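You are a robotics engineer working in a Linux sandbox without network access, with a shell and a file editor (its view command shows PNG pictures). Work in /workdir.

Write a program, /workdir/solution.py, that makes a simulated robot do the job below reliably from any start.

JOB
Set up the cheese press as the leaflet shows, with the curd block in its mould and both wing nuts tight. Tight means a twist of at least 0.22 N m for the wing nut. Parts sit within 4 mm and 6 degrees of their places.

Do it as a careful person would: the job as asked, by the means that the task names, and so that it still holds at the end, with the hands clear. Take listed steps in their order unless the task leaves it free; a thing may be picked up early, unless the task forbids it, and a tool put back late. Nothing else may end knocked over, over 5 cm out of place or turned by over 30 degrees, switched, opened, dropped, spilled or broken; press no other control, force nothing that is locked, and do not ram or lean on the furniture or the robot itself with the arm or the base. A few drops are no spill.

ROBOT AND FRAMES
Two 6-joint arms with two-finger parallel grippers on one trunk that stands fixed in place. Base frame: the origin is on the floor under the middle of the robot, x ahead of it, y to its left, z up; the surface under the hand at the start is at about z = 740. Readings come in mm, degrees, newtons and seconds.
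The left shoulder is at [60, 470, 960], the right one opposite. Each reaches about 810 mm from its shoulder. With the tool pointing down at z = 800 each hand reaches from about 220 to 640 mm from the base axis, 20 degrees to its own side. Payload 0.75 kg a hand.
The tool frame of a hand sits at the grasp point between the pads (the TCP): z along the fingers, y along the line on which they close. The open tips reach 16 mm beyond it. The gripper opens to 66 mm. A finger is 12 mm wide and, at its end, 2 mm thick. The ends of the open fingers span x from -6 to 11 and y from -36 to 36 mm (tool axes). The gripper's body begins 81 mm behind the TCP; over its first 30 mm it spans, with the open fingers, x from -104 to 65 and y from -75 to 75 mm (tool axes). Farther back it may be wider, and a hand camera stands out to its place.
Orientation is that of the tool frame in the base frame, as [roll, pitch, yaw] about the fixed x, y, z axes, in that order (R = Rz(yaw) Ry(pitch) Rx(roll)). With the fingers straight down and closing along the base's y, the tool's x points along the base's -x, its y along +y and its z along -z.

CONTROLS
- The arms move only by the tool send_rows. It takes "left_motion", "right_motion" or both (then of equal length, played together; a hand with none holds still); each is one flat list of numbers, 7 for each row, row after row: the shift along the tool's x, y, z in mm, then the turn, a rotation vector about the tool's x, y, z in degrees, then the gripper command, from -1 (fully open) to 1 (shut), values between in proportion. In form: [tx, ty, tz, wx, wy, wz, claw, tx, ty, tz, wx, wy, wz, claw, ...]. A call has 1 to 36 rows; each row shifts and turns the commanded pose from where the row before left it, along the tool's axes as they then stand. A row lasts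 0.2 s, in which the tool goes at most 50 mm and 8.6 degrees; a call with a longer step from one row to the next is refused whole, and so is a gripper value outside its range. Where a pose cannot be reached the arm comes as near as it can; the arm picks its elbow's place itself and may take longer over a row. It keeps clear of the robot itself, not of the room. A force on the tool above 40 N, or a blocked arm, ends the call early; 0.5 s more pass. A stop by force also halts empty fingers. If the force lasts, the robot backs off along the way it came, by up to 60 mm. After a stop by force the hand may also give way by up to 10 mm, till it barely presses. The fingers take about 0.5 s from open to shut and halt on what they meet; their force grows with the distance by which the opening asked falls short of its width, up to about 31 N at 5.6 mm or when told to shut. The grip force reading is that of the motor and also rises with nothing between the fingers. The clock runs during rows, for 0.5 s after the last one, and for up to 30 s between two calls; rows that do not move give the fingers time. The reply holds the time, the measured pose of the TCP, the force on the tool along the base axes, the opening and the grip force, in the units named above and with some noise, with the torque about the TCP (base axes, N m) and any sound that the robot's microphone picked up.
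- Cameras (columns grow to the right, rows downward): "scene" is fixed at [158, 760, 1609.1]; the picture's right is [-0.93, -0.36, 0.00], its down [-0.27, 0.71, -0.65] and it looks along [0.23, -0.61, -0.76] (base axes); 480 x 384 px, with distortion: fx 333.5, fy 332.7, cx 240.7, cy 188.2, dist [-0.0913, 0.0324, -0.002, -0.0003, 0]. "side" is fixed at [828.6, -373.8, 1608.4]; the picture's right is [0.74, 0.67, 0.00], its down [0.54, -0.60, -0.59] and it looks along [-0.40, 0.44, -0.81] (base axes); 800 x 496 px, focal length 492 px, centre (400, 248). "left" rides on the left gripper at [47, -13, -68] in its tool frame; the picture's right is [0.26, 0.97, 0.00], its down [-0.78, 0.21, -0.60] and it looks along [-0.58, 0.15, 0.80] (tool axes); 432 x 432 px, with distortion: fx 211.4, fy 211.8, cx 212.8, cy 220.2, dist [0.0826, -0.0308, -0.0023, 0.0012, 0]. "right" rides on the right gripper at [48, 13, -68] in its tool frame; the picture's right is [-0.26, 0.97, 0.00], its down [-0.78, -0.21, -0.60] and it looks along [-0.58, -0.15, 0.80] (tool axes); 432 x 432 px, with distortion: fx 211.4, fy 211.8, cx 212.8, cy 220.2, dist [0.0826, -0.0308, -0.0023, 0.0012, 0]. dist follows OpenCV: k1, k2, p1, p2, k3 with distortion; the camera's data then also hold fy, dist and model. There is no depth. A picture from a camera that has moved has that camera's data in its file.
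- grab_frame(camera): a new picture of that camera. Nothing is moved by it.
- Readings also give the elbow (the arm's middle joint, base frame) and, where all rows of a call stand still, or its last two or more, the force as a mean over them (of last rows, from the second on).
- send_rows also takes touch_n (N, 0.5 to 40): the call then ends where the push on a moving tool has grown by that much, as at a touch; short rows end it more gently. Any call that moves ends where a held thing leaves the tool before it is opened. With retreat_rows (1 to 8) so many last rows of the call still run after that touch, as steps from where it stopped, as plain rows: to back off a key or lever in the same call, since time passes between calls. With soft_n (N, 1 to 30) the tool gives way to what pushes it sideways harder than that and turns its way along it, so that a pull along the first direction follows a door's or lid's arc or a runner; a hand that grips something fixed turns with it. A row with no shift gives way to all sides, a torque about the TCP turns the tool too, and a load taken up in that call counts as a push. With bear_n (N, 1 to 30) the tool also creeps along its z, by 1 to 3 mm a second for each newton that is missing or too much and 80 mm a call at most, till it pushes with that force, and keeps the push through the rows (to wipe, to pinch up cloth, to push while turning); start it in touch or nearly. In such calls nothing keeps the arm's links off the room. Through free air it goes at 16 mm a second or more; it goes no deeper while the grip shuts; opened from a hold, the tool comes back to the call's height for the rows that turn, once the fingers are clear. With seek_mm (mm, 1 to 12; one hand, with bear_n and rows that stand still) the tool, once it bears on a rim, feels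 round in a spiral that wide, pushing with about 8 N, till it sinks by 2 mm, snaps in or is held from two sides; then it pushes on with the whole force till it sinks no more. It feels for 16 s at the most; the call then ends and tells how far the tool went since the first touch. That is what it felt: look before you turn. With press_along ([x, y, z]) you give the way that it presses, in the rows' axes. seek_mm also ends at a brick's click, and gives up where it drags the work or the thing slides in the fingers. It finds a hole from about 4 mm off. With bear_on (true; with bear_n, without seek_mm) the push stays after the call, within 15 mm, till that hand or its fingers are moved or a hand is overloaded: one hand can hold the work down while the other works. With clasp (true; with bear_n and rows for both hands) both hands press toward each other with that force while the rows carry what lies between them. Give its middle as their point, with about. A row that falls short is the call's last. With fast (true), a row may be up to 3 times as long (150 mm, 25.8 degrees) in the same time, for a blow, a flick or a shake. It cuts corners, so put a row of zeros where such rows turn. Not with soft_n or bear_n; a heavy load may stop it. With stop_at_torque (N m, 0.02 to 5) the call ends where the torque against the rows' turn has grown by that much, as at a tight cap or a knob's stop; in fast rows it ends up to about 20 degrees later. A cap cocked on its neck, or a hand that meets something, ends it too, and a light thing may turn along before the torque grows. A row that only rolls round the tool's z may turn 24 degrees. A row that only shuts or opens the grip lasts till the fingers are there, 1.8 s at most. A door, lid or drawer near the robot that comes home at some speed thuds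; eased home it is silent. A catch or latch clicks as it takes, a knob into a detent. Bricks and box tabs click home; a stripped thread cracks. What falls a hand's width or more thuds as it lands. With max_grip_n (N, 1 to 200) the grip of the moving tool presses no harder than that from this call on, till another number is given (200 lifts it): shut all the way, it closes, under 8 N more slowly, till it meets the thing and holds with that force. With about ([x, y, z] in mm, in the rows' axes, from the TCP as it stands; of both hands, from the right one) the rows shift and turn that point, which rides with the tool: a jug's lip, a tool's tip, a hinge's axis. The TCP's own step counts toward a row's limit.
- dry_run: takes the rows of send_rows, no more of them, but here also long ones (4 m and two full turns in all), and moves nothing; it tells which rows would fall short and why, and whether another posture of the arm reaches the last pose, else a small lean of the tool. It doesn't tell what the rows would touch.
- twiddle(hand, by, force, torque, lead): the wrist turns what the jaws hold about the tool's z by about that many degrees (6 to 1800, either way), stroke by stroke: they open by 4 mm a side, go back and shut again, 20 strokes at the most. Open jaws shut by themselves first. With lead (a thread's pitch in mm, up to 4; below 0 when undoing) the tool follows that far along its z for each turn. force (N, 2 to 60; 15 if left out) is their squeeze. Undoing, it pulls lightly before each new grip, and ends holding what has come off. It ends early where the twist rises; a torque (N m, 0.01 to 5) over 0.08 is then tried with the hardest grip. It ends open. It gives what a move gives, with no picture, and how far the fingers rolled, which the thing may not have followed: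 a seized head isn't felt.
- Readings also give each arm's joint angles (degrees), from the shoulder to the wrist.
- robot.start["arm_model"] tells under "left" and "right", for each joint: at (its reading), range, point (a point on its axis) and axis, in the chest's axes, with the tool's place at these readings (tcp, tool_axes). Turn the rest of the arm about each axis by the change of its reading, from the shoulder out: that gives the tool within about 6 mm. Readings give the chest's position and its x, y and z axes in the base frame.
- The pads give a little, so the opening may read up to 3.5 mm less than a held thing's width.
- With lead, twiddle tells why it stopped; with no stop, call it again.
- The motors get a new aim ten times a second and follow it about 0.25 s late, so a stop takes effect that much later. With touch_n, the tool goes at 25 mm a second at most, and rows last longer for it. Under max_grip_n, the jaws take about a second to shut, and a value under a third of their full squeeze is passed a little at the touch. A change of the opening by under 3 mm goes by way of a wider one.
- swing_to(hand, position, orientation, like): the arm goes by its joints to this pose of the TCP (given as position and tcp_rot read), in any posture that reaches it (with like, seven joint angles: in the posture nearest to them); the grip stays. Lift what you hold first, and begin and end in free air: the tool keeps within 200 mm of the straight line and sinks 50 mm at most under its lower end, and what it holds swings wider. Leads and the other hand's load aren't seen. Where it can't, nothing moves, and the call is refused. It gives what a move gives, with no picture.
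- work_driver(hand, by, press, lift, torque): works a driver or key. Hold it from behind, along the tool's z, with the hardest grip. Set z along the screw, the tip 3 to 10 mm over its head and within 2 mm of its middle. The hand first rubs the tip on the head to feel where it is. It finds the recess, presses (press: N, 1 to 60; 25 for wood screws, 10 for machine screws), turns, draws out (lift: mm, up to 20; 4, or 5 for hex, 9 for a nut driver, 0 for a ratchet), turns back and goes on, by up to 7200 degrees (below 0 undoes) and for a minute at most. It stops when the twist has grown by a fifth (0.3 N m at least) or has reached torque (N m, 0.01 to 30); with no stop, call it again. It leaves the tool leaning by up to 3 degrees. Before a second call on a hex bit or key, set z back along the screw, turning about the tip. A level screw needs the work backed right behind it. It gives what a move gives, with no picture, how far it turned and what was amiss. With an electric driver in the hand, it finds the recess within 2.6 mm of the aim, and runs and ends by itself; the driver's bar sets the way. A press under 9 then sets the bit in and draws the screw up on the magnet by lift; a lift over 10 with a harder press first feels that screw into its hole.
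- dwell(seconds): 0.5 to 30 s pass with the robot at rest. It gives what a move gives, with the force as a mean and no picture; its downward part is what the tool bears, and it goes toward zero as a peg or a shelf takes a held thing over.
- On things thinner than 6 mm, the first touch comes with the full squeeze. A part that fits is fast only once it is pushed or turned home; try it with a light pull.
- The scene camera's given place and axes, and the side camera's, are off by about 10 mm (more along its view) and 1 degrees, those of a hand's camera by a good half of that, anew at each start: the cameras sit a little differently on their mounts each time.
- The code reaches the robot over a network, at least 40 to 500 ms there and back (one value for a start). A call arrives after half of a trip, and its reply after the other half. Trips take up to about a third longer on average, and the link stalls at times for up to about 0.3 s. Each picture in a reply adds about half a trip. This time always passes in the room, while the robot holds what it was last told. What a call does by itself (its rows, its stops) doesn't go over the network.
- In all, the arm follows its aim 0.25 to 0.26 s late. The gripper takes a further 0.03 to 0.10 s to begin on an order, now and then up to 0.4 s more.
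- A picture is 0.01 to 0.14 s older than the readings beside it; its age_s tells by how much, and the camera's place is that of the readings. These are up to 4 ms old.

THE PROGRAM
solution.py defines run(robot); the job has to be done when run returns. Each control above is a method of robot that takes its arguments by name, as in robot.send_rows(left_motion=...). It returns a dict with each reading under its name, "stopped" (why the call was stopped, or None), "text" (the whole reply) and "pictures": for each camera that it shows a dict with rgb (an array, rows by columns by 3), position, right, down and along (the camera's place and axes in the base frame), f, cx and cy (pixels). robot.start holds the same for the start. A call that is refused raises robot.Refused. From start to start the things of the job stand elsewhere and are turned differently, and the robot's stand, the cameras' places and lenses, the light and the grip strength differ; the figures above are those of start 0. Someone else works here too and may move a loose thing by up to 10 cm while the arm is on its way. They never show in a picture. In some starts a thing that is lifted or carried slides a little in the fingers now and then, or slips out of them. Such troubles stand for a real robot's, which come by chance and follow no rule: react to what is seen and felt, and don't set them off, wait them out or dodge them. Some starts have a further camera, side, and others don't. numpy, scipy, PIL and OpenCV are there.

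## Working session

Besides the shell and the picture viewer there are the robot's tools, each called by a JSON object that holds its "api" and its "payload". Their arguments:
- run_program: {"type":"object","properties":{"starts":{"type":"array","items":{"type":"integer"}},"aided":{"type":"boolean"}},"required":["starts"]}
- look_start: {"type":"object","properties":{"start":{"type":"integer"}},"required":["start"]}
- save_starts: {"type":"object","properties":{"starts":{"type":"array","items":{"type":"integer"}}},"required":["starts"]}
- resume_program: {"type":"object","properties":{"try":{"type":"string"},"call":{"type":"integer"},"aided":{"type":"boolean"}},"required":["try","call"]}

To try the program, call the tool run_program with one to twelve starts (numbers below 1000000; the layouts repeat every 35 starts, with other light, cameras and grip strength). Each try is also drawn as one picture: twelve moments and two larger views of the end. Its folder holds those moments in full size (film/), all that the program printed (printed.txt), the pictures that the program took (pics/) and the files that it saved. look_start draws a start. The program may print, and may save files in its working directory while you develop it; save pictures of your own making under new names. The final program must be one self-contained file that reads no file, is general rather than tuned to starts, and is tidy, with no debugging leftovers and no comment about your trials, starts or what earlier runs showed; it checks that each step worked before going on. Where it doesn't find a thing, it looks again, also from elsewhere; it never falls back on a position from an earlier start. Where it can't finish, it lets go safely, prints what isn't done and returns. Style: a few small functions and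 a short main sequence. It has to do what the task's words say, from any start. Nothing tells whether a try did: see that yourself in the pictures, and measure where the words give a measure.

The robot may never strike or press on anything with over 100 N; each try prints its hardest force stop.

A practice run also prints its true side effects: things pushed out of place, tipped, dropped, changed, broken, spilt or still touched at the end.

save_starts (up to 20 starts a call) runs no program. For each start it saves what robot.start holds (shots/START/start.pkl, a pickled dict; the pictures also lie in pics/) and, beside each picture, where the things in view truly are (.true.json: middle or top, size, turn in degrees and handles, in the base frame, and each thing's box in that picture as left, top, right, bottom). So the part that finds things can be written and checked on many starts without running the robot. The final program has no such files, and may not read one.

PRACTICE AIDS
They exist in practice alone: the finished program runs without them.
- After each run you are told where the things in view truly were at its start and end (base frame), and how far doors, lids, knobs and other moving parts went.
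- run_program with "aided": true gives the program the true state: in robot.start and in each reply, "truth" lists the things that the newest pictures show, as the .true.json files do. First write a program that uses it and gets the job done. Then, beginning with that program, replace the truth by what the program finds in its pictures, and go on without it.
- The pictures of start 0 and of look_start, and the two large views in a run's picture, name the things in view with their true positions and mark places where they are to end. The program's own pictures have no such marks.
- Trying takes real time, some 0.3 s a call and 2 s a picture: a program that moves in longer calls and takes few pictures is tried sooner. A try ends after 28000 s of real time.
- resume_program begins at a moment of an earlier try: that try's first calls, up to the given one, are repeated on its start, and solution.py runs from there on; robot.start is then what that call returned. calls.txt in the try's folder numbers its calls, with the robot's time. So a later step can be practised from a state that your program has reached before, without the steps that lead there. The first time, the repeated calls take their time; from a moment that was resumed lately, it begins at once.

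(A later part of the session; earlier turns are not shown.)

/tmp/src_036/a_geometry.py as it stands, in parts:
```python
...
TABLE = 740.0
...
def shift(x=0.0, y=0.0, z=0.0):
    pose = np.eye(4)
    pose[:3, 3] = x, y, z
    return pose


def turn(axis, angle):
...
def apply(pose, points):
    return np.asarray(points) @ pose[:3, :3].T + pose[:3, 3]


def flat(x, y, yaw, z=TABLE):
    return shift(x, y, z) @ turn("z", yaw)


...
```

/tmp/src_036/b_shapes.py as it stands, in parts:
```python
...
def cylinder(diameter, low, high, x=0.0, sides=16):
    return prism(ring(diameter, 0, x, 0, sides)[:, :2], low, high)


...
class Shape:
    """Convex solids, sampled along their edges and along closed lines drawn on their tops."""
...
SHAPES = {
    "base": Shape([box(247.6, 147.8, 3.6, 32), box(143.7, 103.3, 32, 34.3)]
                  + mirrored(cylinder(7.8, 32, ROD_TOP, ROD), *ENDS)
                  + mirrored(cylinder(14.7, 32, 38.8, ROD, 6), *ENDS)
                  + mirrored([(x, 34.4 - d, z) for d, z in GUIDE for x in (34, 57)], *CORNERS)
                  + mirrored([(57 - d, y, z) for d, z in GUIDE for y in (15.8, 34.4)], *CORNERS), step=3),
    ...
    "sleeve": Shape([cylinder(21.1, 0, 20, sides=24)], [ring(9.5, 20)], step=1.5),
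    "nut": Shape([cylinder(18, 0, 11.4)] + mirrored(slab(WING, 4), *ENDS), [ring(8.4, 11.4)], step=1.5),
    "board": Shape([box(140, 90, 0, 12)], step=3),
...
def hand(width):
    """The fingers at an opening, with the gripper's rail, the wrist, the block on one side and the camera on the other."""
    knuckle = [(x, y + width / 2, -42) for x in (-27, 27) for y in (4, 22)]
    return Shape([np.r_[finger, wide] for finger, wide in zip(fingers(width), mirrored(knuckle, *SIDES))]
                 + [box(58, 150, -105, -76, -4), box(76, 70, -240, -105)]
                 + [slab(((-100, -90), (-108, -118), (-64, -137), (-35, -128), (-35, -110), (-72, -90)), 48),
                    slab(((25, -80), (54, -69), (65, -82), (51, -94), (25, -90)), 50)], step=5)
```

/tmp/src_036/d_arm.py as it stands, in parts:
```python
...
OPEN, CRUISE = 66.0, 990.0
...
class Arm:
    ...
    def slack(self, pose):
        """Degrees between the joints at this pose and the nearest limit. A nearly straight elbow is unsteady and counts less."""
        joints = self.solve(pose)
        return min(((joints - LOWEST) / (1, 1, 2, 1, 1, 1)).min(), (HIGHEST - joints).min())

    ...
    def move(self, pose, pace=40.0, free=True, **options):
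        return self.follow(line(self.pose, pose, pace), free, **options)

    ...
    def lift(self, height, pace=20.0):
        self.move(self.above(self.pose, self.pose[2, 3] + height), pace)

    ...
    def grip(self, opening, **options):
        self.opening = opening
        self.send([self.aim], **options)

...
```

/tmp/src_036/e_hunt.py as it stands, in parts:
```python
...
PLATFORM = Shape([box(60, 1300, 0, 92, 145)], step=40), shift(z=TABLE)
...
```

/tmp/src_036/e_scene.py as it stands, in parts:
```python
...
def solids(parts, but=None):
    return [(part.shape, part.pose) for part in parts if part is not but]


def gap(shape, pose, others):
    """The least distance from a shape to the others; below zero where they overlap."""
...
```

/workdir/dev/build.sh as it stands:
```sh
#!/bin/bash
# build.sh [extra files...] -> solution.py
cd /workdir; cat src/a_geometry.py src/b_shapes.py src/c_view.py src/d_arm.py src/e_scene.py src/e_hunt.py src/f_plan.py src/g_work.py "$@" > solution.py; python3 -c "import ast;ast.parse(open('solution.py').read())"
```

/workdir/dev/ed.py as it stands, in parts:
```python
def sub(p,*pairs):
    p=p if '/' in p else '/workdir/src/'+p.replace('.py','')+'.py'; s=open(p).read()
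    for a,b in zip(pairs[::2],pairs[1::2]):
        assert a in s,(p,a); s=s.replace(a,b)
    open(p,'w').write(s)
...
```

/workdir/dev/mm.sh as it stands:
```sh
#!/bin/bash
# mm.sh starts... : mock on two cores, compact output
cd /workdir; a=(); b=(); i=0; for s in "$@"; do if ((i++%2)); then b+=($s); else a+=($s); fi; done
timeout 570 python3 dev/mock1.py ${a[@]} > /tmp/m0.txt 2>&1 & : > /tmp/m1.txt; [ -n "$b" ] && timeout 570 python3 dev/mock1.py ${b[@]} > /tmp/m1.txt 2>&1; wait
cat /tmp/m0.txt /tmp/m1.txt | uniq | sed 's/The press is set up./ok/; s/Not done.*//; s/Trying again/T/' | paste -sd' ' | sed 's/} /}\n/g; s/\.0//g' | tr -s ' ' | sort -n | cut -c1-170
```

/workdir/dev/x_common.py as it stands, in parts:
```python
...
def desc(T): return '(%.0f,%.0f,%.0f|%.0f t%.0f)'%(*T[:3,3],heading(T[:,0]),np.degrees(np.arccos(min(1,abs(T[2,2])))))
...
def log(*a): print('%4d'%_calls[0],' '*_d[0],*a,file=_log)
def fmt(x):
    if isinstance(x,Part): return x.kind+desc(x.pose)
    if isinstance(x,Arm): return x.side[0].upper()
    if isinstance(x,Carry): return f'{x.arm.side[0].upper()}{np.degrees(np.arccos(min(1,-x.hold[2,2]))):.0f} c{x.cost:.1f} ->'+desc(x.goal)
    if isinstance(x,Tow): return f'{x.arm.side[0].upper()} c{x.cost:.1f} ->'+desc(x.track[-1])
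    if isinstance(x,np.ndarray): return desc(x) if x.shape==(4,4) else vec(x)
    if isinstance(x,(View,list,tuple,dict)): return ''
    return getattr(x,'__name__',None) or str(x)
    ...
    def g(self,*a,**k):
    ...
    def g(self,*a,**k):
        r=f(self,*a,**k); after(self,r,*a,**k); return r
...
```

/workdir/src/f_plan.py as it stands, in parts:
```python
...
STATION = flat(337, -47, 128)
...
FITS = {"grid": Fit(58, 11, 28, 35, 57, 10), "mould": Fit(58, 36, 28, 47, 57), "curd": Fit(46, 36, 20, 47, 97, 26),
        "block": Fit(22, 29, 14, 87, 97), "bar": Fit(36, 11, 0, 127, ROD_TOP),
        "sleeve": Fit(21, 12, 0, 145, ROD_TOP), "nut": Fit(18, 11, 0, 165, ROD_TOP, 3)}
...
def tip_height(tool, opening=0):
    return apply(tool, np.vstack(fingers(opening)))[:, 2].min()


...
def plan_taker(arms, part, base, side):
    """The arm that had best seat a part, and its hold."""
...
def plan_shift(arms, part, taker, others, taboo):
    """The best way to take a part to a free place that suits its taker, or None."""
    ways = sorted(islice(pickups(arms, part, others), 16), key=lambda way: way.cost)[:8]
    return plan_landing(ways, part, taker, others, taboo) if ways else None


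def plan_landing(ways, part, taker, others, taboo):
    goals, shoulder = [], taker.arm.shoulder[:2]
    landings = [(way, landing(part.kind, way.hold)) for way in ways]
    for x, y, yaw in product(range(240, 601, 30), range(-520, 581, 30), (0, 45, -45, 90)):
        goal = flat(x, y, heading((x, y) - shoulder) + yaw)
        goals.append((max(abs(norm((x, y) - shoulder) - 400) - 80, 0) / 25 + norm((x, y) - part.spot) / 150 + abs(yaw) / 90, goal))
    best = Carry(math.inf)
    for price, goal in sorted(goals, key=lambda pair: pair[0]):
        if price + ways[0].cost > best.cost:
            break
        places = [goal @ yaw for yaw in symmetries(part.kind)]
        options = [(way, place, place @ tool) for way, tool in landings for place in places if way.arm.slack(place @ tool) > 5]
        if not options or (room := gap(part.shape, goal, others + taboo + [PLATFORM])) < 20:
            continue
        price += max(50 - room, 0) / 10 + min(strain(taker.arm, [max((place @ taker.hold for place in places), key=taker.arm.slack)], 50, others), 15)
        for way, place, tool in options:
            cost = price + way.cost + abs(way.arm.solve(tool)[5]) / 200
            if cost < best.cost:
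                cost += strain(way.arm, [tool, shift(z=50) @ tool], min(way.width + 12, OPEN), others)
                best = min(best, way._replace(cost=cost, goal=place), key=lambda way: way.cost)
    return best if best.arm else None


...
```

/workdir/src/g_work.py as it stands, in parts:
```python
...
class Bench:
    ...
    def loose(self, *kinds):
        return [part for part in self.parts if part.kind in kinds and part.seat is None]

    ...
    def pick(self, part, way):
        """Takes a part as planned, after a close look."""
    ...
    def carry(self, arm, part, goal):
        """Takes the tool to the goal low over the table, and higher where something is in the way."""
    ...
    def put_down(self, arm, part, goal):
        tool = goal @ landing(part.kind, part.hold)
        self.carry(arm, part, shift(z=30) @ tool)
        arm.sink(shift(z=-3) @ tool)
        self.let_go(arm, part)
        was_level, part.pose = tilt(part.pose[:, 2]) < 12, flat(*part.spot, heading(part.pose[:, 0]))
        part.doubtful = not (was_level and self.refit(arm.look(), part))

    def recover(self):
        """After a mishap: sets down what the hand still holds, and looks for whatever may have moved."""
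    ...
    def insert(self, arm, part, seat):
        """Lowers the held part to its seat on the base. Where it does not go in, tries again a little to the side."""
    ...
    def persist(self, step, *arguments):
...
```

```bash
cd /workdir; cat > /tmp/e4.py <<'EOF'
import sys; sys.path.insert(0,'dev')
from ed import *
sub('src/b_shapes.py','"nut": Shape([cylinder(18, 0, 11.4)] +','"nut": Shape([apply(turn("z", 11.25), cylinder(18, 0, 11.4))] +')
sub('src/f_plan.py','''        goals.append((max(abs(norm((x, y) - shoulder) - 400) - 80, 0) / 25 + norm((x, y) - part.spot) / 150 + abs(yaw) / 90, goal))
''','''        price = max(abs(norm((x, y) - shoulder) - 400) - 80, 0) / 25 + norm((x, y) - part.spot) / 150 + abs(yaw) / 90
        goals.append((price + 8 * np.random.random() * part.upset, goal))
''')
EOF
python3 /tmp/e4.py; dev/build.sh;  (timeout 500 python3 dev/p3.py 1 40 > /tmp/a1.txt 2>&1 & timeout 500 python3 dev/p3.py 2 40 > /tmp/a2.txt 2>&1; wait); cat /tmp/a1.txt /tmp/a2.txt | awk -F'|' '{c[gsub(/->/,"->")]++} END{for(k in c) print k, c[k]}';  cat /tmp/a1.txt /tmp/a2.txt | grep -e '->.*->' -e PUSH | cut -c1-300
```

```text
0 3
1 57
2 16
3 4
(495,37,753|100 t120) gap56 | l c34 w46.1 hold140 lean20 tip2.9 ->95 (420,170,749|-40 t90) | l c11 w46.0 hold70 lean20 tip0.7 ->25 1s
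(244,127,749|-53 t90) gap45 | l c25 w46.0 hold110 lean20 tip1.4 ->88 (270,200,749|-52 t90) | l c21 w46.0 hold90 lean0 tip2.3 ->88 (300,230,749|-180 t90) | l c10 w46.0 hold45 lean45 tip1.5 ->0 3s
(445,-216,753|-58 t120) gap43 | r c25 w46.1 hold100 lean20 tip2.2 ->88 (450,-220,749|-102 t90) | r c21 w46.0 hold90 lean0 tip2.3 ->88 (450,-250,749|-16 t90) | r c10 w46.0 hold45 lean45 tip1.5 ->0 2s
(414,228,753|53 t120) gap99 | l c24 w46.1 hold90 lean30 tip2.7 ->88 (420,230,749|-169 t90) | l c10 w46.0 hold50 lean40 tip1.4 ->0 1s
(318,237,753|-109 t120) gap99 | l c25 w46.1 hold90 lean30 tip1.7 ->88 (330,260,749|-173 t90) | l c10 w46.0 hold45 lean45 tip1.5 ->0 1s
(393,78,753|-58 t120) gap26 | l c27 w46.1 hold110 lean10 tip2.9 ->88 (390,140,749|135 t90) | l c10 w46.0 hold45 lean45 tip1.5 ->0 1s
(512,23,749|54 t90) gap86 | l c27 w46.0 hold110 lean20 tip0.7 ->88 (420,200,749|143 t90) | l c11 w46.0 hold60 lean30 tip1.3 ->5 1s
(296,439,753|-87 t120) gap99 | l c28 w46.1 hold120 lean0 tip3.8 ->88 (390,500,749|-175 t90) | l c10 w46.0 hold45 lean45 tip1.5 ->0 0s
(241,-203,749|-123 t90) gap73 | r c26 w46.0 hold110 lean20 tip1.4 ->88 (360,-340,749|23 t90) | r c10 w46.0 hold45 lean45 tip1.5 ->0 1s
(381,120,753|-12 t120) gap35 | l c25 w46.1 hold100 lean20 tip2.2 ->88 (420,170,749|-85 t90) | l c10 w46.0 hold45 lean45 tip1.5 ->0 1s
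(263,-432,749|-60 t90) gap99 | r c23 w46.0 hold100 lean10 tip1.8 ->88 (360,-400,749|13 t90) | r c10 w46.0 hold45 lean45 tip1.5 ->0 1s
(455,6,753|-13 t120) gap20 | l c33 w46.1 hold140 lean20 tip2.9 ->95 (420,140,749|-42 t90) | l c11 w46.0 hold70 lean20 tip0.7 ->25 2s
(225,-183,753|4 t120) gap57 PUSH 1s
(262,-398,753|-7 t120) gap99 | r c28 w46.1 hold100 lean20 tip2.2 ->88 (420,-430,749|-39 t90) | r c10 w46.0 hold45 lean45 tip1.5 ->0 1s
(276,-261,753|159 t120) gap55 | r c26 w46.1 hold90 lean30 tip1.7 ->88 (300,-250,749|-47 t90) | r c21 w46.0 hold90 lean0 tip2.3 ->88 (270,-250,749|46 t90) | r c11 w46.0 hold45 lean45 tip1.5 ->0 1s
(586,-397,753|75 t120) gap99 | r c26 w46.1 hold110 lean10 tip2.9 ->88 (540,-460,749|1 t90) | r c10 w46.0 hold45 lean45 tip1.5 ->0 1s
(513,-392,753|67 t120) gap99 | r c23 w46.1 hold90 lean30 tip1.7 ->88 (450,-370,749|14 t90) | r c11 w46.0 hold45 lean45 tip1.5 ->0 1s
(394,152,753|-35 t120) gap57 | l c24 w46.1 hold90 lean30 tip1.7 ->88 (480,260,749|153 t90) | l c10 w46.0 hold60 lean30 tip1.3 ->5 1s
(590,95,749|-12 t90) gap61 PUSH 0s
(237,344,749|-159 t90) gap99 PUSH 0s
(260,-447,753|-34 t120) gap99 | r c31 w46.1 hold130 lean10 tip3.2 ->88 (390,-430,749|7 t90) | r c10 w46.0 hold45 lean45 tip1.5 ->0 1s
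(298,-218,753|168 t120) gap26 | r c27 w46.1 hold110 lean10 tip2.9 ->88 (270,-220,749|-130 t90) | r c21 w46.0 hold90 lean0 tip2.3 ->88 (390,-250,749|34 t90) | r c10 w46.0 hold45 lean45 tip1.5 ->0 2s
(458,174,753|-39 t120) gap94 | l c23 w46.1 hold80 lean40 tip1.6 ->88 (420,200,749|-172 t90) | l c10 w46.0 hold45 lean45 tip1.5 ->0 1s
```

```bash
cd /workdir; cat > dev/x_lie.py <<'EOF'

# ---- dev: lay nuts and a sleeve on their sides first
CALL_CAP=1700
def topple(b,part,g):
    way=plan_shift(b.arms,part,plan_taker(b.arms,part,STATION,1),solids(b.parts,part),[(SHAPES['base'],STATION)])
    if not way or way.width!=FITS[part.kind].width: return True
    b.pick(part,way); arm=way.arm; opts=[]
    for k in range(300):
        pose=flat(*way.goal[:2,3]+g.normal(size=2)*15,g.uniform(0,360),TABLE+g.uniform(26,40))@turn('x',g.uniform(55,62)); tool=pose@part.hold
        if arm.slack(tool)>6 and arm.slack(shift(z=60)@tool)>4 and tip_height(tool,40)>TABLE+3 and gap(hand(40),tool,solids(b.parts,part)+[PLATFORM])>12 and apply(tool,hand(40).corners)[:,2].min()>TABLE+4: opts.append(tool)
    if not opts: b.put_down(arm,part,way.goal); return True
    tool=opts[0]; b.carry(arm,part,shift(z=40)@tool); arm.move(tool,10); log('TOPPLE',part.kind,desc(tool@inv(part.hold)))
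    part.pose,part.hold,arm.least_width=arm.pose@inv(part.hold),None,-math.inf
    arm.grip(OPEN,max_grip_n=200); arm.lift(80); return True
_fetch=Bench.install; _done=[]
def install(self,kind,side=0):
    if kind=='sleeve' and not _done:
        _done.append(1); g=np.random.default_rng(int(self.robot.start['pictures']['scene']['rgb'].sum()))
        for p in self.loose('nut'): self.persist(topple,self,p,g)
        self.recover()
    return _fetch(self,kind,side)
Bench.install=install
EOF
sed -i 's/if isinstance(x,(View,list,tuple,dict)): return/if isinstance(x,(View,list,tuple,dict,Bench,np.random.Generator)): return/' dev/x_common.py
dev/build.sh; dev/mm.sh 23 24; dev/build.sh dev/x_common.py dev/x_lie.py
```

```text
23 ok calls 537 sim 708 cpu 14 picks 12 tows 1 pulls 0 {}
24 ok calls 586 sim 774 cpu 25 picks 13 tows 2 pulls 0 {}
```

{"api": "run_program", "payload": {"starts": [23,24,25,27,28,30], "aided": true}}

```text
start 23: the program ran to its end; ended at 2521 s after 1272 calls; force stops 0; side effects: none; picture: runs/037_start23/film.png
truly, at the start (base frame, mm): press base middle [377.0, 25.0, 827.0], turned -4.0 degrees; drain grid middle [606.0, 128.0, 746.0], turned 90.0 degrees; cheese mould middle [442.0, 261.0, 765.0], turned -25.0 degrees; curd block middle [666.0, 450.0, 768.0], turned 154.0 degrees; press block middle [382.0, -142.0, 760.0], turned -44.0 degrees; cross bar middle [649.0, -171.0, 749.0], turned -93.0 degrees; spacer sleeve middle [575.0, -122.0, 750.0], turned -18.0 degrees; spacer sleeve middle [539.0, -63.0, 750.0], turned 86.0 degrees; wing nut middle [496.0, -259.0, 752.0], turned 30.0 degrees; wing nut middle [440.0, -319.0, 752.0], turned 139.0 degrees
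truly, at the end (base frame, mm): press base middle [343.0, -45.0, 827.0], turned -54.0 degrees; drain grid middle [344.0, -45.0, 781.0], turned -54.0 degrees; cheese mould middle [344.0, -46.0, 812.0], turned -54.0 degrees; curd block middle [344.0, -47.0, 807.0], turned 124.0 degrees; press block middle [343.0, -45.0, 847.0], turned 127.0 degrees; cross bar middle [344.0, -46.0, 876.0], turned 126.0 degrees; spacer sleeve middle [395.0, -117.0, 895.0], turned -16.0 degrees; spacer sleeve middle [292.0, 26.0, 895.0], turned 115.0 degrees; wing nut middle [291.0, 26.0, 917.0], turned 109.0 degrees; wing nut middle [395.0, -116.0, 917.0], turned 46.0 degrees
Trying again: the nut was not caught.
Trying again: the nut was not caught.
Trying again: the nut was not caught.
Trying again: the nut was not caught.
The press is set up.

start 24: the program ran to its end; ended at 3101 s after 1562 calls; force stops 1, the hardest at 40 N; side effects: none; picture: runs/037_start24/film.png
truly, at the start (base frame, mm): press base middle [469.0, 110.0, 827.0], turned 4.0 degrees; drain grid middle [588.0, 311.0, 746.0], turned -1.0 degrees; cheese mould middle [258.0, 199.0, 765.0], turned 107.0 degrees; curd block middle [477.0, 319.0, 760.0], turned -72.0 degrees; press block middle [354.0, -107.0, 760.0], turned 10.0 degrees; cross bar middle [700.0, -174.0, 749.0], turned -170.0 degrees; spacer sleeve middle [450.0, -42.0, 750.0], turned -36.0 degrees; spacer sleeve middle [400.0, -30.0, 750.0], turned 2.0 degrees; wing nut middle [472.0, -96.0, 752.0], turned 141.0 degrees; wing nut middle [370.0, -254.0, 752.0], turned -15.0 degrees; curd board middle [470.0, 470.0, 746.0], turned -90.0 degrees; leaflet middle [769.0, 158.0, 873.0], turned -93.0 degrees
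truly, at the end (base frame, mm): press base middle [343.0, -51.0, 827.0], turned 125.0 degrees; drain grid middle [341.0, -50.0, 781.0], turned -55.0 degrees; cheese mould middle [343.0, -49.0, 812.0], turned -55.0 degrees; curd block middle [342.0, -49.0, 807.0], turned 125.0 degrees; press block middle [343.0, -47.0, 847.0], turned 125.0 degrees; cross bar middle [344.0, -50.0, 876.0], turned -55.0 degrees; spacer sleeve middle [293.0, 21.0, 895.0], turned -119.0 degrees; spacer sleeve middle [393.0, -122.0, 895.0], turned -111.0 degrees; wing nut middle [433.0, -351.0, 749.0], turned -109.0 degrees; wing nut middle [393.0, -123.0, 917.0], turned 107.0 degrees; curd board middle [470.0, 470.0, 746.0], turned -90.0 degrees
Trying again: the base does not show where it was.
Trying again: the block has shifted in the fingers.
Trying again: the block has shifted in the fingers.
Trying again: the block has shifted in the fingers.
Trying again: the block has shifted in the fingers.
Trying again: the block has shifted in the fingers.
Trying again: the nut was not caught.
Trying again: the nut was not caught.
Trying again: the base does not show where it was.
Trying again: the nut was not caught.
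Trying again: the nut was not caught.
Trying again: the nut was not caught.
Trying again: the nut was not caught.
Trying again: the fingers do not get round the nut.
Trying again: the fingers do not get round the nut.
Trying again: the nut is too far for this grip.
Trying again: the nut was not caught.
Trying again: the fingers do not get round the nut.
Gave up: the nut was not caught. Not done: screw on the left nut, tighten the left nut, tighten the right nut, check the left nut, check the right nut.

start 25: the program ran to its end; ended at 2054 s after 1127 calls; force stops 0; side effects: none; picture: runs/037_start25/film.png
truly, at the start (base frame, mm): press base middle [480.0, -80.0, 827.0], turned -90.0 degrees; drain grid middle [482.0, 165.0, 746.0], turned -100.0 degrees; cheese mould middle [305.0, 134.0, 765.0], turned -20.0 degrees; curd block middle [592.0, 203.0, 760.0], turned 17.0 degrees; press block middle [327.0, -131.0, 760.0], turned 178.0 degrees; cross bar middle [578.0, -495.0, 749.0], turned 137.0 degrees; spacer sleeve middle [611.0, -107.0, 750.0], turned -123.0 degrees; spacer sleeve middle [270.0, -350.0, 750.0], turned -76.0 degrees; wing nut middle [389.0, -352.0, 752.0], turned 174.0 degrees; wing nut middle [350.0, -409.0, 752.0], turned 58.0 degrees; curd board middle [495.0, 302.0, 746.0], turned -101.0 degrees
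truly, at the end (base frame, mm): press base middle [325.0, -38.0, 827.0], turned -51.0 degrees; drain grid middle [325.0, -36.0, 781.0], turned 129.0 degrees; cheese mould middle [325.0, -36.0, 812.0], turned 129.0 degrees; curd block middle [326.0, -35.0, 807.0], turned -50.0 degrees; press block middle [324.0, -37.0, 847.0], turned -51.0 degrees; cross bar middle [324.0, -37.0, 876.0], turned 129.0 degrees; spacer sleeve middle [268.0, 31.0, 895.0], turned 39.0 degrees; spacer sleeve middle [380.0, -106.0, 895.0], turned -72.0 degrees; wing nut middle [269.0, 30.0, 917.0], turned -77.0 degrees; wing nut middle [381.0, -106.0, 917.0], turned 62.0 degrees; curd board middle [495.0, 302.0, 746.0], turned -101.0 degrees
Trying again: the bar was not caught.
Trying again: the nut was not caught.
Trying again: the nut does not go in.
Trying again: the nut has shifted in the fingers.
The press is set up.

start 27: the program ran to its end; ended at 1535 s after 929 calls; force stops 0; side effects: none; picture: runs/037_start27/film.png
truly, at the start (base frame, mm): press base middle [451.0, 102.0, 827.0], turned 22.0 degrees; drain grid middle [321.0, 294.0, 746.0], turned 110.0 degrees; cheese mould middle [522.0, 324.0, 765.0], turned -83.0 degrees; curd block middle [631.0, 323.0, 760.0], turned -114.0 degrees; press block middle [282.0, -133.0, 760.0], turned 69.0 degrees; cross bar middle [659.0, -162.0, 749.0], turned -75.0 degrees; spacer sleeve middle [627.0, 82.0, 750.0], turned 112.0 degrees; spacer sleeve middle [503.0, -180.0, 750.0], turned 28.0 degrees; wing nut middle [376.0, -88.0, 752.0], turned -11.0 degrees; wing nut middle [568.0, -104.0, 752.0], turned 63.0 degrees; curd board middle [520.0, 470.0, 746.0], turned -90.0 degrees
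truly, at the end (base frame, mm): press base middle [335.0, -52.0, 827.0], turned 127.0 degrees; drain grid middle [334.0, -52.0, 781.0], turned -53.0 degrees; cheese mould middle [335.0, -53.0, 812.0], turned -53.0 degrees; curd block middle [334.0, -54.0, 807.0], turned 128.0 degrees; press block middle [335.0, -52.0, 847.0], turned 127.0 degrees; cross bar middle [334.0, -53.0, 876.0], turned -53.0 degrees; spacer sleeve middle [281.0, 17.0, 895.0], turned 119.0 degrees; spacer sleeve middle [388.0, -123.0, 895.0], turned 81.0 degrees; wing nut middle [388.0, -122.0, 917.0], turned -137.0 degrees; wing nut middle [281.0, 18.0, 917.0], turned -65.0 degrees; curd board middle [520.0, 470.0, 746.0], turned -90.0 degrees
Trying again: the bar does not show where it was.
Trying again: the nut has shifted in the fingers.
The press is set up.

start 28: the program ran to its end; ended at 1377 s after 817 calls; force stops 0; side effects: none; picture: runs/037_start28/film.png
truly, at the start (base frame, mm): press base middle [563.0, 55.0, 827.0], turned -89.0 degrees; drain grid middle [604.0, 279.0, 746.0], turned -97.0 degrees; cheese mould middle [307.0, 201.0, 765.0], turned -174.0 degrees; curd block middle [502.0, 290.0, 760.0], turned -81.0 degrees; press block middle [689.0, -160.0, 760.0], turned -154.0 degrees; cross bar middle [371.0, -353.0, 749.0], turned 156.0 degrees; spacer sleeve middle [462.0, -124.0, 750.0], turned 35.0 degrees; spacer sleeve middle [516.0, -165.0, 750.0], turned -175.0 degrees; wing nut middle [414.0, -7.0, 752.0], turned -168.0 degrees; wing nut middle [374.0, -82.0, 752.0], turned 177.0 degrees; curd board middle [520.0, 420.0, 746.0], turned -90.0 degrees
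truly, at the end (base frame, mm): press base middle [336.0, -46.0, 827.0], turned -55.0 degrees; drain grid middle [336.0, -45.0, 781.0], turned -55.0 degrees; cheese mould middle [335.0, -46.0, 812.0], turned -55.0 degrees; curd block middle [338.0, -46.0, 807.0], turned -55.0 degrees; press block middle [333.0, -45.0, 847.0], turned 125.0 degrees; cross bar middle [335.0, -46.0, 876.0], turned -55.0 degrees; spacer sleeve middle [286.0, 26.0, 895.0], turned 132.0 degrees; spacer sleeve middle [386.0, -119.0, 895.0], turned 100.0 degrees; wing nut middle [387.0, -118.0, 917.0], turned -148.0 degrees; wing nut middle [286.0, 26.0, 917.0], turned -41.0 degrees; curd board middle [520.0, 420.0, 746.0], turned -90.0 degrees
Trying again: the block has shifted in the fingers.
The press is set up.

start 30: the program ran to its end; ended at 1498 s after 837 calls; force stops 0; side effects: none; picture: runs/037_start30/film.png
truly, at the start (base frame, mm): press base middle [438.0, 96.0, 827.0], turned -101.0 degrees; drain grid middle [595.0, 346.0, 746.0], turned 76.0 degrees; cheese mould middle [440.0, 301.0, 765.0], turned 22.0 degrees; curd block middle [361.0, 507.0, 766.0], turned -48.0 degrees; press block middle [461.0, -185.0, 760.0], turned 58.0 degrees; cross bar middle [613.0, -193.0, 749.0], turned -79.0 degrees; spacer sleeve middle [264.0, -255.0, 750.0], turned -26.0 degrees; spacer sleeve middle [336.0, -88.0, 750.0], turned -93.0 degrees; wing nut middle [580.0, 148.0, 752.0], turned -115.0 degrees; wing nut middle [544.0, -186.0, 752.0], turned -78.0 degrees; curd board middle [413.0, 430.0, 746.0], turned -71.0 degrees
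truly, at the end (base frame, mm): press base middle [334.0, -52.0, 827.0], turned -53.0 degrees; drain grid middle [333.0, -52.0, 781.0], turned -53.0 degrees; cheese mould middle [238.0, 476.0, 765.0], turned -179.0 degrees; curd block middle [336.0, -54.0, 807.0], turned 127.0 degrees; press block middle [331.0, -54.0, 847.0], turned 127.0 degrees; cross bar middle [334.0, -53.0, 876.0], turned 127.0 degrees; spacer sleeve middle [387.0, -123.0, 895.0], turned 68.0 degrees; spacer sleeve middle [281.0, 19.0, 895.0], turned 131.0 degrees; wing nut middle [281.0, 18.0, 917.0], turned 177.0 degrees; wing nut middle [387.0, -122.0, 917.0], turned 48.0 degrees; curd board middle [413.0, 430.0, 746.0], turned -71.0 degrees
Trying again: the bar does not show where it was.
Trying again: the part has left the fingers.
Trying again: the part has left the fingers.
The press is set up.
```

```bash
cd /workdir; grep -v "trimmed\|aligned" runs/037_start30/trace.txt | awk '$1>=95 && $1<=400' | cut -c1-200 | head -120
```

```text
 108   relocate base(337,-47,740|128 t0)
 110    see base [-6.2 0.6 0.6 -0.1 0.0 0.6] q0.64 sh0.82 
 110    at base(340,-53,741|129 t0) [339.8 -52.6 828.1] {((335.0, -51.0, 827.0), -51.0, 0), ((331.0, -33.0, 827.0), -47.0, 0)}
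 110  persist install grid
 113   see base [-1.7 -1.5 -1.9 0.4 -0.3 -0.3] q0.67 sh0.51 
 113   pick grid(602,342,740|76 t0) L20 c1.8 ->(340,-53,776|-51 t0)
 115    see grid [3.1 0.5 1.1 -0.5 -0.5 -0.2] q0.90 sh0.84 
 121    sunk [0.6 -1.3 -0.5] F [1.1 -1.2 2.9]
 124   insert
 126    held [0.1 0.3 -1.3 -0.4 -2.1 0.1] w 57.0 q0.81 true[2.7 1.7 97.0] y0 t2 err[-1.0 0.3 -0.6]
 126    see base [-0.0 -0.0 0.2 0.0 0.0 -0.1] q0.52 sh0.12 true[2.7 1.7 97.0] y0 t2 err[-1.0 0.3 -0.8]
 128    held [-0.0 0.0 0.1 -0.2 0.0 -0.1] w 57.0 q0.80 true[0.3 3.6 75.0] y0 t0 err[-0.9 0.0 -1.8]
 128    see base [0.0 0.1 -0.1 0.1 -0.0 0.0] q0.44 sh0.17 true[0.3 3.6 75.0] y0 t0 err[-0.9 -0.0 -1.7]
 130    sunk [-2.0 -0.1 0.4] F [-1.2 2.2 0.0]
 139    sunk [0.2 0.4 -1.1] F [-0.9 1.6 1.3]
 140    held [-0.1 -0.1 0.1 -0.3 -0.1 -0.1] w 57.1 q0.81 true[0.6 0.8 45.0] y0 t0 err[-0.3 -0.8 -1.6]
 143   see base [0.0 0.1 -0.0 -0.0 -0.0 0.0] q0.68 sh0.47 
 143   CHECK grid [-0.7 -0.7 -1.8 -0.9 0.2 0.2] q0.94 sh0.75 true[0.6 0.8 35.0] y0 t0 err[0.0 -0.2 -1.8]
 143  persist install mould
 145   see base [-0.1 0.0 -0.2 -0.0 0.1 0.1] q0.60 sh0.55 
 145   pick mould(446,298,740|22 t0) L10 c0.3 ->(342,-53,786|-51 t0)
 147    see mould [-0.2 -1.8 0.9 -1.1 0.1 -0.1] q0.73 sh0.83 
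 151    sunk [-0.3 -0.9 -0.3] F [-0.1 0.2 1.6]
 153   insert
 155    held [-1.0 0.6 -0.1 0.5 0.5 -0.1] w 57.1 q0.61 true[1.9 2.3 95.0] y0 t1 err[-0.7 0.0 0.2]
 155    see base [-0.0 0.3 0.2 0.0 0.0 0.1] q0.51 sh0.25 true[1.9 2.3 95.0] y0 t1 err[-0.7 -0.2 -0.0]
 157    held [-0.3 0.1 0.0 0.1 -0.2 -0.0] w 57.1 q0.62 true[0.0 0.0 73.0] y1 t0 err[-0.2 -0.5 -0.4]
 157    see base [-0.0 -0.3 -0.0 0.0 -0.0 -0.0] q0.58 sh0.17 true[0.0 0.0 73.0] y1 t0 err[-0.2 -0.2 -0.3]
 160    sunk [0.3 2.1 -0.8] F [-2.0 2.7 0.3]
 171    sunk [0.7 -0.9 0.5] F [0.9 -2.5 7.5]
 172    held [-1.1 -0.0 0.3 -0.1 0.6 -0.0] w 57.1 q0.65 true[-1.6 1.3 47.0] y0 t1 err[0.6 -0.8 -0.1]
 176   see base [0.1 0.3 -0.4 0.0 0.0 -0.2] q0.62 sh0.28 
 176   CHECK mould [0.7 -1.0 0.3 0.0 -0.6 0.0] q0.58 sh0.64 true[-1.6 1.3 47.0] y0 t0 err[1.2 -0.3 0.3]
 176  persist install curd
 178   see base [0.1 -0.1 -0.1 -0.1 0.2 -0.0] q0.61 sh0.38 
 178   pick curd(370,503,744|132 t6) L10 c2.4 ->(342,-53,785|-51 t0)
 180    see curd [1.8 2.5 2.9 3.4 1.7 -0.6] q0.65 sh1.00 
 185    sunk [-0.4 -0.2 0.3] F [0.6 -0.5 2.5]
 187   insert
 189    held [-1.5 -0.4 0.8 0.4 -0.9 0.4] w 45.9 q0.67 true[2.5 3.1 137.0] y0 t4 err[-0.2 0.5 1.1]
 189    see base [0.1 0.3 -0.0 0.0 0.0 -0.1] q0.44 sh0.09 true[2.5 3.1 137.0] y0 t4 err[-0.3 0.2 1.2]
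 191    held [1.4 0.2 -1.5 -0.6 -2.4 -0.7] w 45.9 q0.61 true[0.9 -2.0 104.0] y-1 t2 err[-0.5 -0.1 -0.4]
 191    see base [0.0 -0.3 0.0 0.1 -0.0 -0.0] q0.61 sh0.14 true[0.9 -2.0 104.0] y-1 t2 err[-0.4 0.2 -0.4]
 191    sunk [1.1 2.3 -1.2] F [0.4 -2.3 0.8]
 202    sunk [-0.8 -3.0 0.8] F [-0.2 -0.4 0.0]
 203    held [-0.8 -0.2 0.9 0.0 1.4 0.2] w 45.9 q0.65 true[-1.7 2.7 78.0] y0 t2 err[0.1 0.6 0.3]
 218   see base [-0.2 1.3 -1.1 0.1 0.0 0.5] q0.10 sh0.29 
 218   MISS [([335.0, -51.0, 827.0], -51.0, 0)]
 218   CHECK curd [2.4 -0.8 0.1 -0.1 -0.4 -0.1] q0.73 sh0.82 true[-2.8 -0.3 47.0] y0 t0 err[0.5 1.1 0.1]
 218  persist install block
 221   see base [2.5 1.8 0.6 -0.3 -0.3 0.3] q0.64 sh0.47 
 221   pick block(465,-188,740|58 t0) R0 c0.5 ->(342,-53,825|129 t0)
 223    see block [-0.1 -0.0 -0.4 -1.0 -0.9 -0.1] q0.71 sh1.00 
 228    sunk [-0.6 0.8 -1.9] F [-1.1 -0.4 1.8]
 231   insert
 233    held [-0.6 -0.1 0.8 0.7 0.5 -0.1] w 21.3 q0.51 true[0.8 -0.6 136.0] y0 t1 err[0.1 -0.0 1.7]
 233    see base [0.3 -0.2 -0.0 0.1 -0.0 0.1] q0.50 sh0.31 true[0.8 -0.6 136.0] y0 t1 err[-0.0 0.3 1.7]
 235    held [0.0 0.3 -1.7 0.7 -0.1 -0.0] w 21.3 q0.48 true[1.6 -1.3 111.0] y0 t1 err[-0.3 0.9 0.1]
 235    see base [-0.2 -0.0 0.2 0.0 -0.1 -0.0] q0.49 sh0.32 true[1.6 -1.3 111.0] y0 t1 err[0.1 0.9 -0.1]
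 237    sunk [-0.4 -0.3 0.9] F [0.6 1.9 0.7]
 241    sunk [0.3 1.0 0.9] F [0.6 0.2 6.3]
 242    held [0.1 0.0 0.1 0.0 -0.1 0.1] w 21.3 q0.50 true[0.8 -0.6 87.0] y0 t1 err[-0.6 0.4 -0.0]
 245   see base [-0.1 -0.2 0.1 -0.1 0.1 -0.1] q0.63 sh0.47 
 245   CHECK block [-1.5 3.0 1.0 -0.7 -0.1 0.3] q0.67 sh0.88 true[0.3 3.6 87.0] y0 t0 err[-1.9 -0.4 1.0]
 245  persist install bar
 245   push bar(618,-197,740|101 t0)
 247    see bar [-1.2 0.9 0.0 0.0 0.0 -0.0] q0.66 sh0.07 
 247    !! Mishap the bar does not show where it was 
 247   relocate bar(618,-197,740|101 t0)
 253    hunt [249, 251, 253] 1.04(619,-198,740|100 t0) 1.04(619,-198,740|-80 t0) 1.04(619,-198,740|-80 t0)
 259    hunt [249, 251, 253, 255, 257, 259] 1.19(617,-198,740|100 t0) 1.18(617,-198,740|-80 t0) 1.16(618,-199,758|101 t0)
 259    at bar(617,-198,740|100 t0) [617.2 -197.5 749.0] {((613.0, -193.0, 749.0), -79.0, 0)}
 259   push bar(617,-198,740|100 t0)
 261    see bar [-0.6 -2.3 0.0 0.0 -0.0 -1.9] q0.00 sh0.08 
 272    sunk [3.1 2.1 3.7] F [-4.8 -2.2 5.7]
 276   relocate bar(616,-241,740|100 t0)
 282    hunt [278, 280, 282] 1.07(612,-266,740|102 t0) 1.07(612,-266,740|102 t0) 1.07(612,-266,740|102 t0)
 288    hunt [278, 280, 282, 284, 286, 288] 1.20(611,-266,740|102 t0) 1.20(611,-266,740|102 t0) 1.20(611,-266,740|102 t0)
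 288    at bar(611,-266,740|102 t0) [610.8 -265.8 749.0] {((607.0, -261.0, 749.0), -77.0, 0)}
 290   see base [0.4 0.4 -0.1 0.0 0.1 0.0] q0.76 sh0.70 
 290   pick bar(611,-266,740|102 t0) R10 c0.9 ->(339,-52,866|129 t0)
 292    see bar [0.1 -1.4 -1.3 0.3 0.1 0.4] q0.99 sh0.74 
 297    sunk [3.2 0.3 -0.4] F [0.1 0.2 1.8]
 303   insert
 306    held [0.2 -0.3 -0.1 0.1 -0.3 -0.1] w 35.3 q1.00 true[0.3 3.6 213.0] y0 t1 err[-0.0 -0.3 0.1]
 306    see base [0.0 0.1 0.1 0.1 0.0 0.1] q0.69 sh0.17 true[0.3 3.6 213.0] y0 t1 err[-0.1 -0.2 -0.0]
 308    held [0.1 -0.1 -0.1 -0.1 -0.0 0.0] w 35.3 q1.00 true[-0.1 1.4 194.0] y0 t0 err[0.3 0.2 -0.6]
 308    see base [0.1 -0.0 0.1 0.1 0.0 0.0] q0.68 sh0.16 true[-0.1 1.4 194.0] y0 t0 err[0.3 0.5 -0.7]
 311    sunk [-0.7 -0.5 0.9] F [0.9 0.8 0.6]
 323    sunk [0.6 0.9 0.5] F [-0.4 0.0 3.2]
 324    held [0.2 0.0 -0.0 -0.0 0.0 0.0] w 35.3 q0.95 true[0.8 -0.6 127.0] y0 t0 err[-0.3 0.4 -0.7]
 327   see base [0.1 0.2 0.0 -0.1 -0.0 -0.1] q0.78 sh0.34 
 327   CHECK bar [0.7 -0.3 -0.7 0.5 -0.1 0.3] q0.98 sh0.73 true[0.8 -0.6 127.0] y0 t0 err[-0.1 0.3 -0.7]
 327  persist install sleeve -1
 327   persist topple  nut(549,-190,740|101 t0) 
 327    pick nut(549,-190,740|101 t0) R0 c0.6 ->(480,-250,740|28 t0)
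 329     see nut [1.1 -1.7 -0.8 -0.1 0.3 -0.5] q0.66 sh1.00 
 339     sunk [-1.7 -0.9 -0.1] F [-2.3 -1.4 1.7]
 346    TOPPLE nut (483,-261,774|-24 t55)
 348   persist topple  nut(587,144,740|64 t0) 
 348    relocate nut(486,-258,777|-23 t56)
 354     hunt [350, 352, 354] 0.82(484,-264,750|-23 t82) 0.82(484,-263,749|-24 t90) 0.64(486,-264,749|-25 t90)
 360     hunt [350, 352, 354, 356, 358, 360] 0.89(484,-263,749|-24 t90) 0.88(484,-263,749|156 t90) 0.64(485,-264,749|-25 t90)
 360     at nut(484,-263,749|-24 t90) [479.3 -274.2 748.9] {((476.0, -271.0, 749.0), -23.0, 90), ((580.0, 148.0, 752.0), -115.0, 0)}
 360    pick nut(587,144,740|64 t0) L20 c6.7 ->(450,200,740|-35 t0)
 363     see nut [1.5 1.8 -0.1 0.3 -0.0 0.9] q0.69 sh1.00 
 367     sunk [0.9 -3.2 0.8] F [-6.5 2.9 0.4]
 376    TOPPLE nut (458,212,773|-78 t59)
 378   relocate nut(462,212,777|-77 t60)
 384    hunt [380, 382, 384] 0.76(460,210,740|-47 t0) 0.38(459,210,739|132 t7) 0.16(438,-44,763|99 t56)
 390    hunt [380, 382, 384, 386, 388, 390] 0.58(460,209,740|-45 t0) 0.31(459,211,740|-45 t8) 0.15(438,-45,762|103 t52)
 390    at nut(460,209,740|-45 t0) [459.9 209.3 751.7] {((455.0, 213.0, 752.0), 133.0, 0), ((476.0, -271.0, 749.0), -23.0, 90)}
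 393   see base [-2.5 -0.9 0.2 -0.3 0.4 -0.2] q0.47 sh0.43 
 393   pick sleeve(268,-257,740|-1 t0) R0 c0.1 ->(394,-121,884|39 t0)
 395    see sleeve [-0.5 -0.6 0.9 -0.1 0.2 0.4] q0.64 sh1.00 
 400    sunk [-2.5 2.6 -0.0] F [0.1 0.2 1.8]
```

View /workdir/runs/037_start30/film.png

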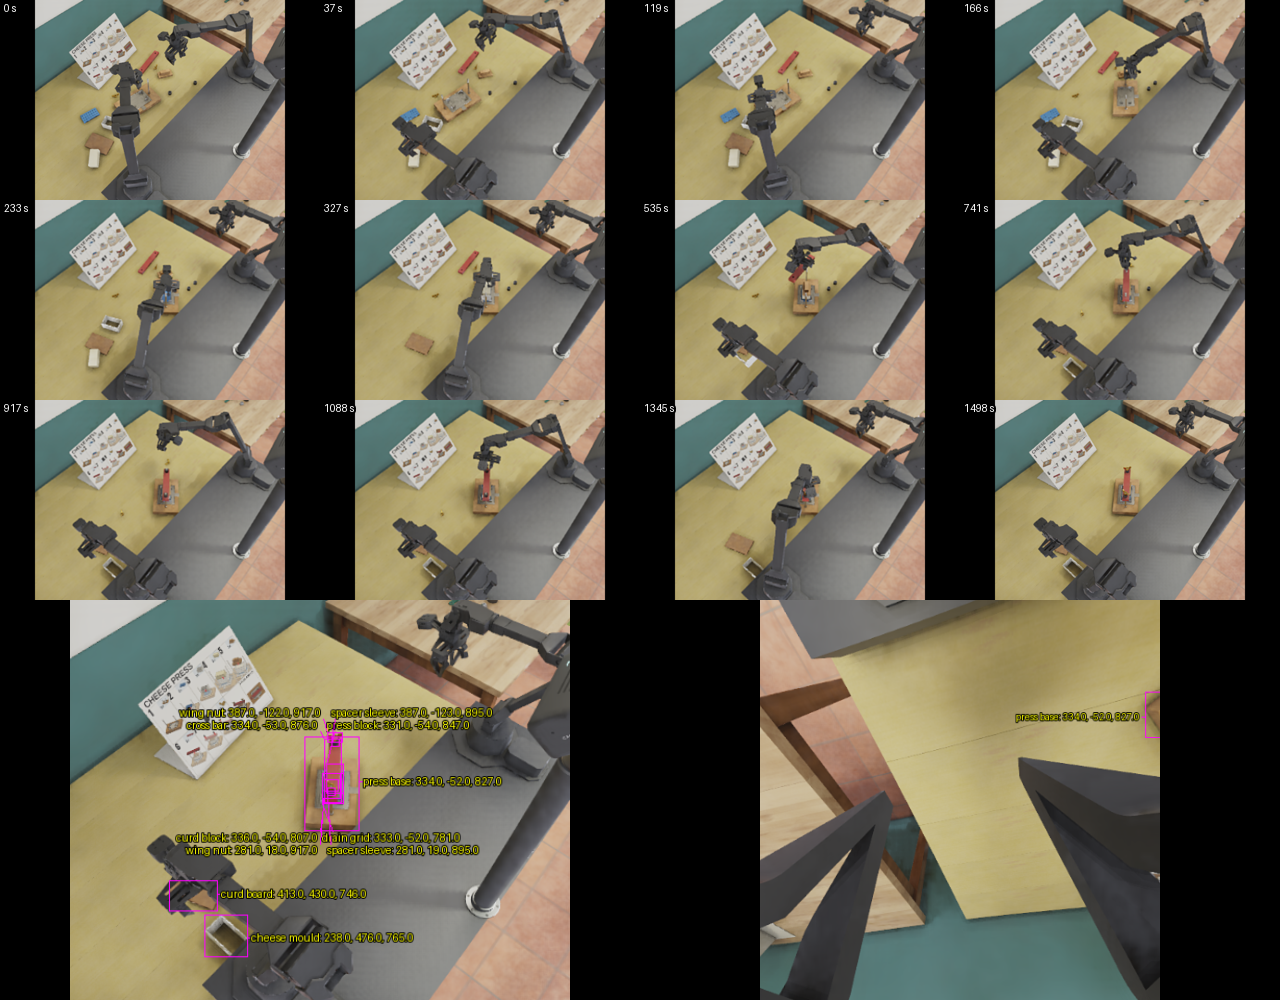

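```bash
cd /workdir; awk '$1>=185 && $1<=221' runs/037_start30/trace.txt | cut -c1-200; sed -n 200,221p runs/037_start30/calls.txt | paste -sd';'; python3 dev/vm.py 037_30:191,203,218,221 -n; cat dev/vm.py | head -40
```

```text
 185    sunk [-0.4 -0.2 0.3] F [0.6 -0.5 2.5]
 187   insert
 189    held [-1.5 -0.4 0.8 0.4 -0.9 0.4] w 45.9 q0.67 true[2.5 3.1 137.0] y0 t4 err[-0.2 0.5 1.1]
 189    see base [0.1 0.3 -0.0 0.0 0.0 -0.1] q0.44 sh0.09 true[2.5 3.1 137.0] y0 t4 err[-0.3 0.2 1.2]
 191    held [1.4 0.2 -1.5 -0.6 -2.4 -0.7] w 45.9 q0.61 true[0.9 -2.0 104.0] y-1 t2 err[-0.5 -0.1 -0.4]
 191    see base [0.0 -0.3 0.0 0.1 -0.0 -0.0] q0.61 sh0.14 true[0.9 -2.0 104.0] y-1 t2 err[-0.4 0.2 -0.4]
 191    sunk [1.1 2.3 -1.2] F [0.4 -2.3 0.8]
 198    trimmed [-0.2 -0.8 -2.4]
 202    sunk [-0.8 -3.0 0.8] F [-0.2 -0.4 0.0]
 203    held [-0.8 -0.2 0.9 0.0 1.4 0.2] w 45.9 q0.65 true[-1.7 2.7 78.0] y0 t2 err[0.1 0.6 0.3]
 218   see base [-0.2 1.3 -1.1 0.1 0.0 0.5] q0.10 sh0.29 
 218   MISS [([335.0, -51.0, 827.0], -51.0, 0)]
 218   CHECK curd [2.4 -0.8 0.1 -0.1 -0.4 -0.1] q0.73 sh0.82 true[-2.8 -0.3 47.0] y0 t0 err[0.5 1.1 0.1]
 218  persist install block
 221   see base [2.5 1.8 0.6 -0.3 -0.3 0.3] q0.64 sh0.47 
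 221   pick block(465,-188,740|58 t0) R0 c0.5 ->(342,-53,825|129 t0)
200 322.6 s send_rows;201 323.9 s send_rows;202 325.2 s send_rows;203 325.4 s grab_frame;204 326.9 s send_rows;205 327.9 s send_rows;206 328.8 s send_rows;207 329.9 s send_rows;208 330.8 s send_rows;209 331.7 s send_rows;210 332.8 s send_rows;211 334.3 s send_rows;212 335.2 s send_rows;213 340.9 s send_rows;214 342.5 s send_rows;215 343.8 s send_rows;216 349.5 s send_rows;217 350.8 s send_rows;218 351.1 s grab_frame;219 358.5 s send_rows;220 363.2 s send_rows;221 363.4 s grab_frame
# vm.py run:n run:n ... [-z] [-m] : overlays (and masks) of traced pictures from several runs -> view/a.png
import sys; sys.path.insert(0,'dev')
from dv import *
ims=[]; opt=[a for a in sys.argv[1:] if a[0]=='-']; cache={}
for a in sys.argv[1:]:
    if a[0]=='-': continue
    r,n=a.split(':')
    if r not in cache: cache[r]=getviews(r)
    for k in n.split(','):
        d=cache[r][int(k)]; v=View(d); v.pose=d['pose']; v.blind=d['blind'].astype(np.float32)
        if '-m' in opt:
            m=v.mask(d['items'][0][0])>0; v.rgb=v.rgb.copy(); v.rgb[m]=(v.rgb[m]*.5+(0,0,127)).astype(np.uint8)
        ims.append(draw(v,[(SHAPES[k],p,(0,255,0) if i==0 else (255,0,255)) for i,(k,p) in enumerate(d['items']) if '-n' not in opt],size=320 if '-s' in opt else 432,zoom='-z' in opt,label=a.split(':')[0]+':'+k,blind=False))
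mosaic(ims,min(len(ims),4 if len(ims)!=6 else 3))
```

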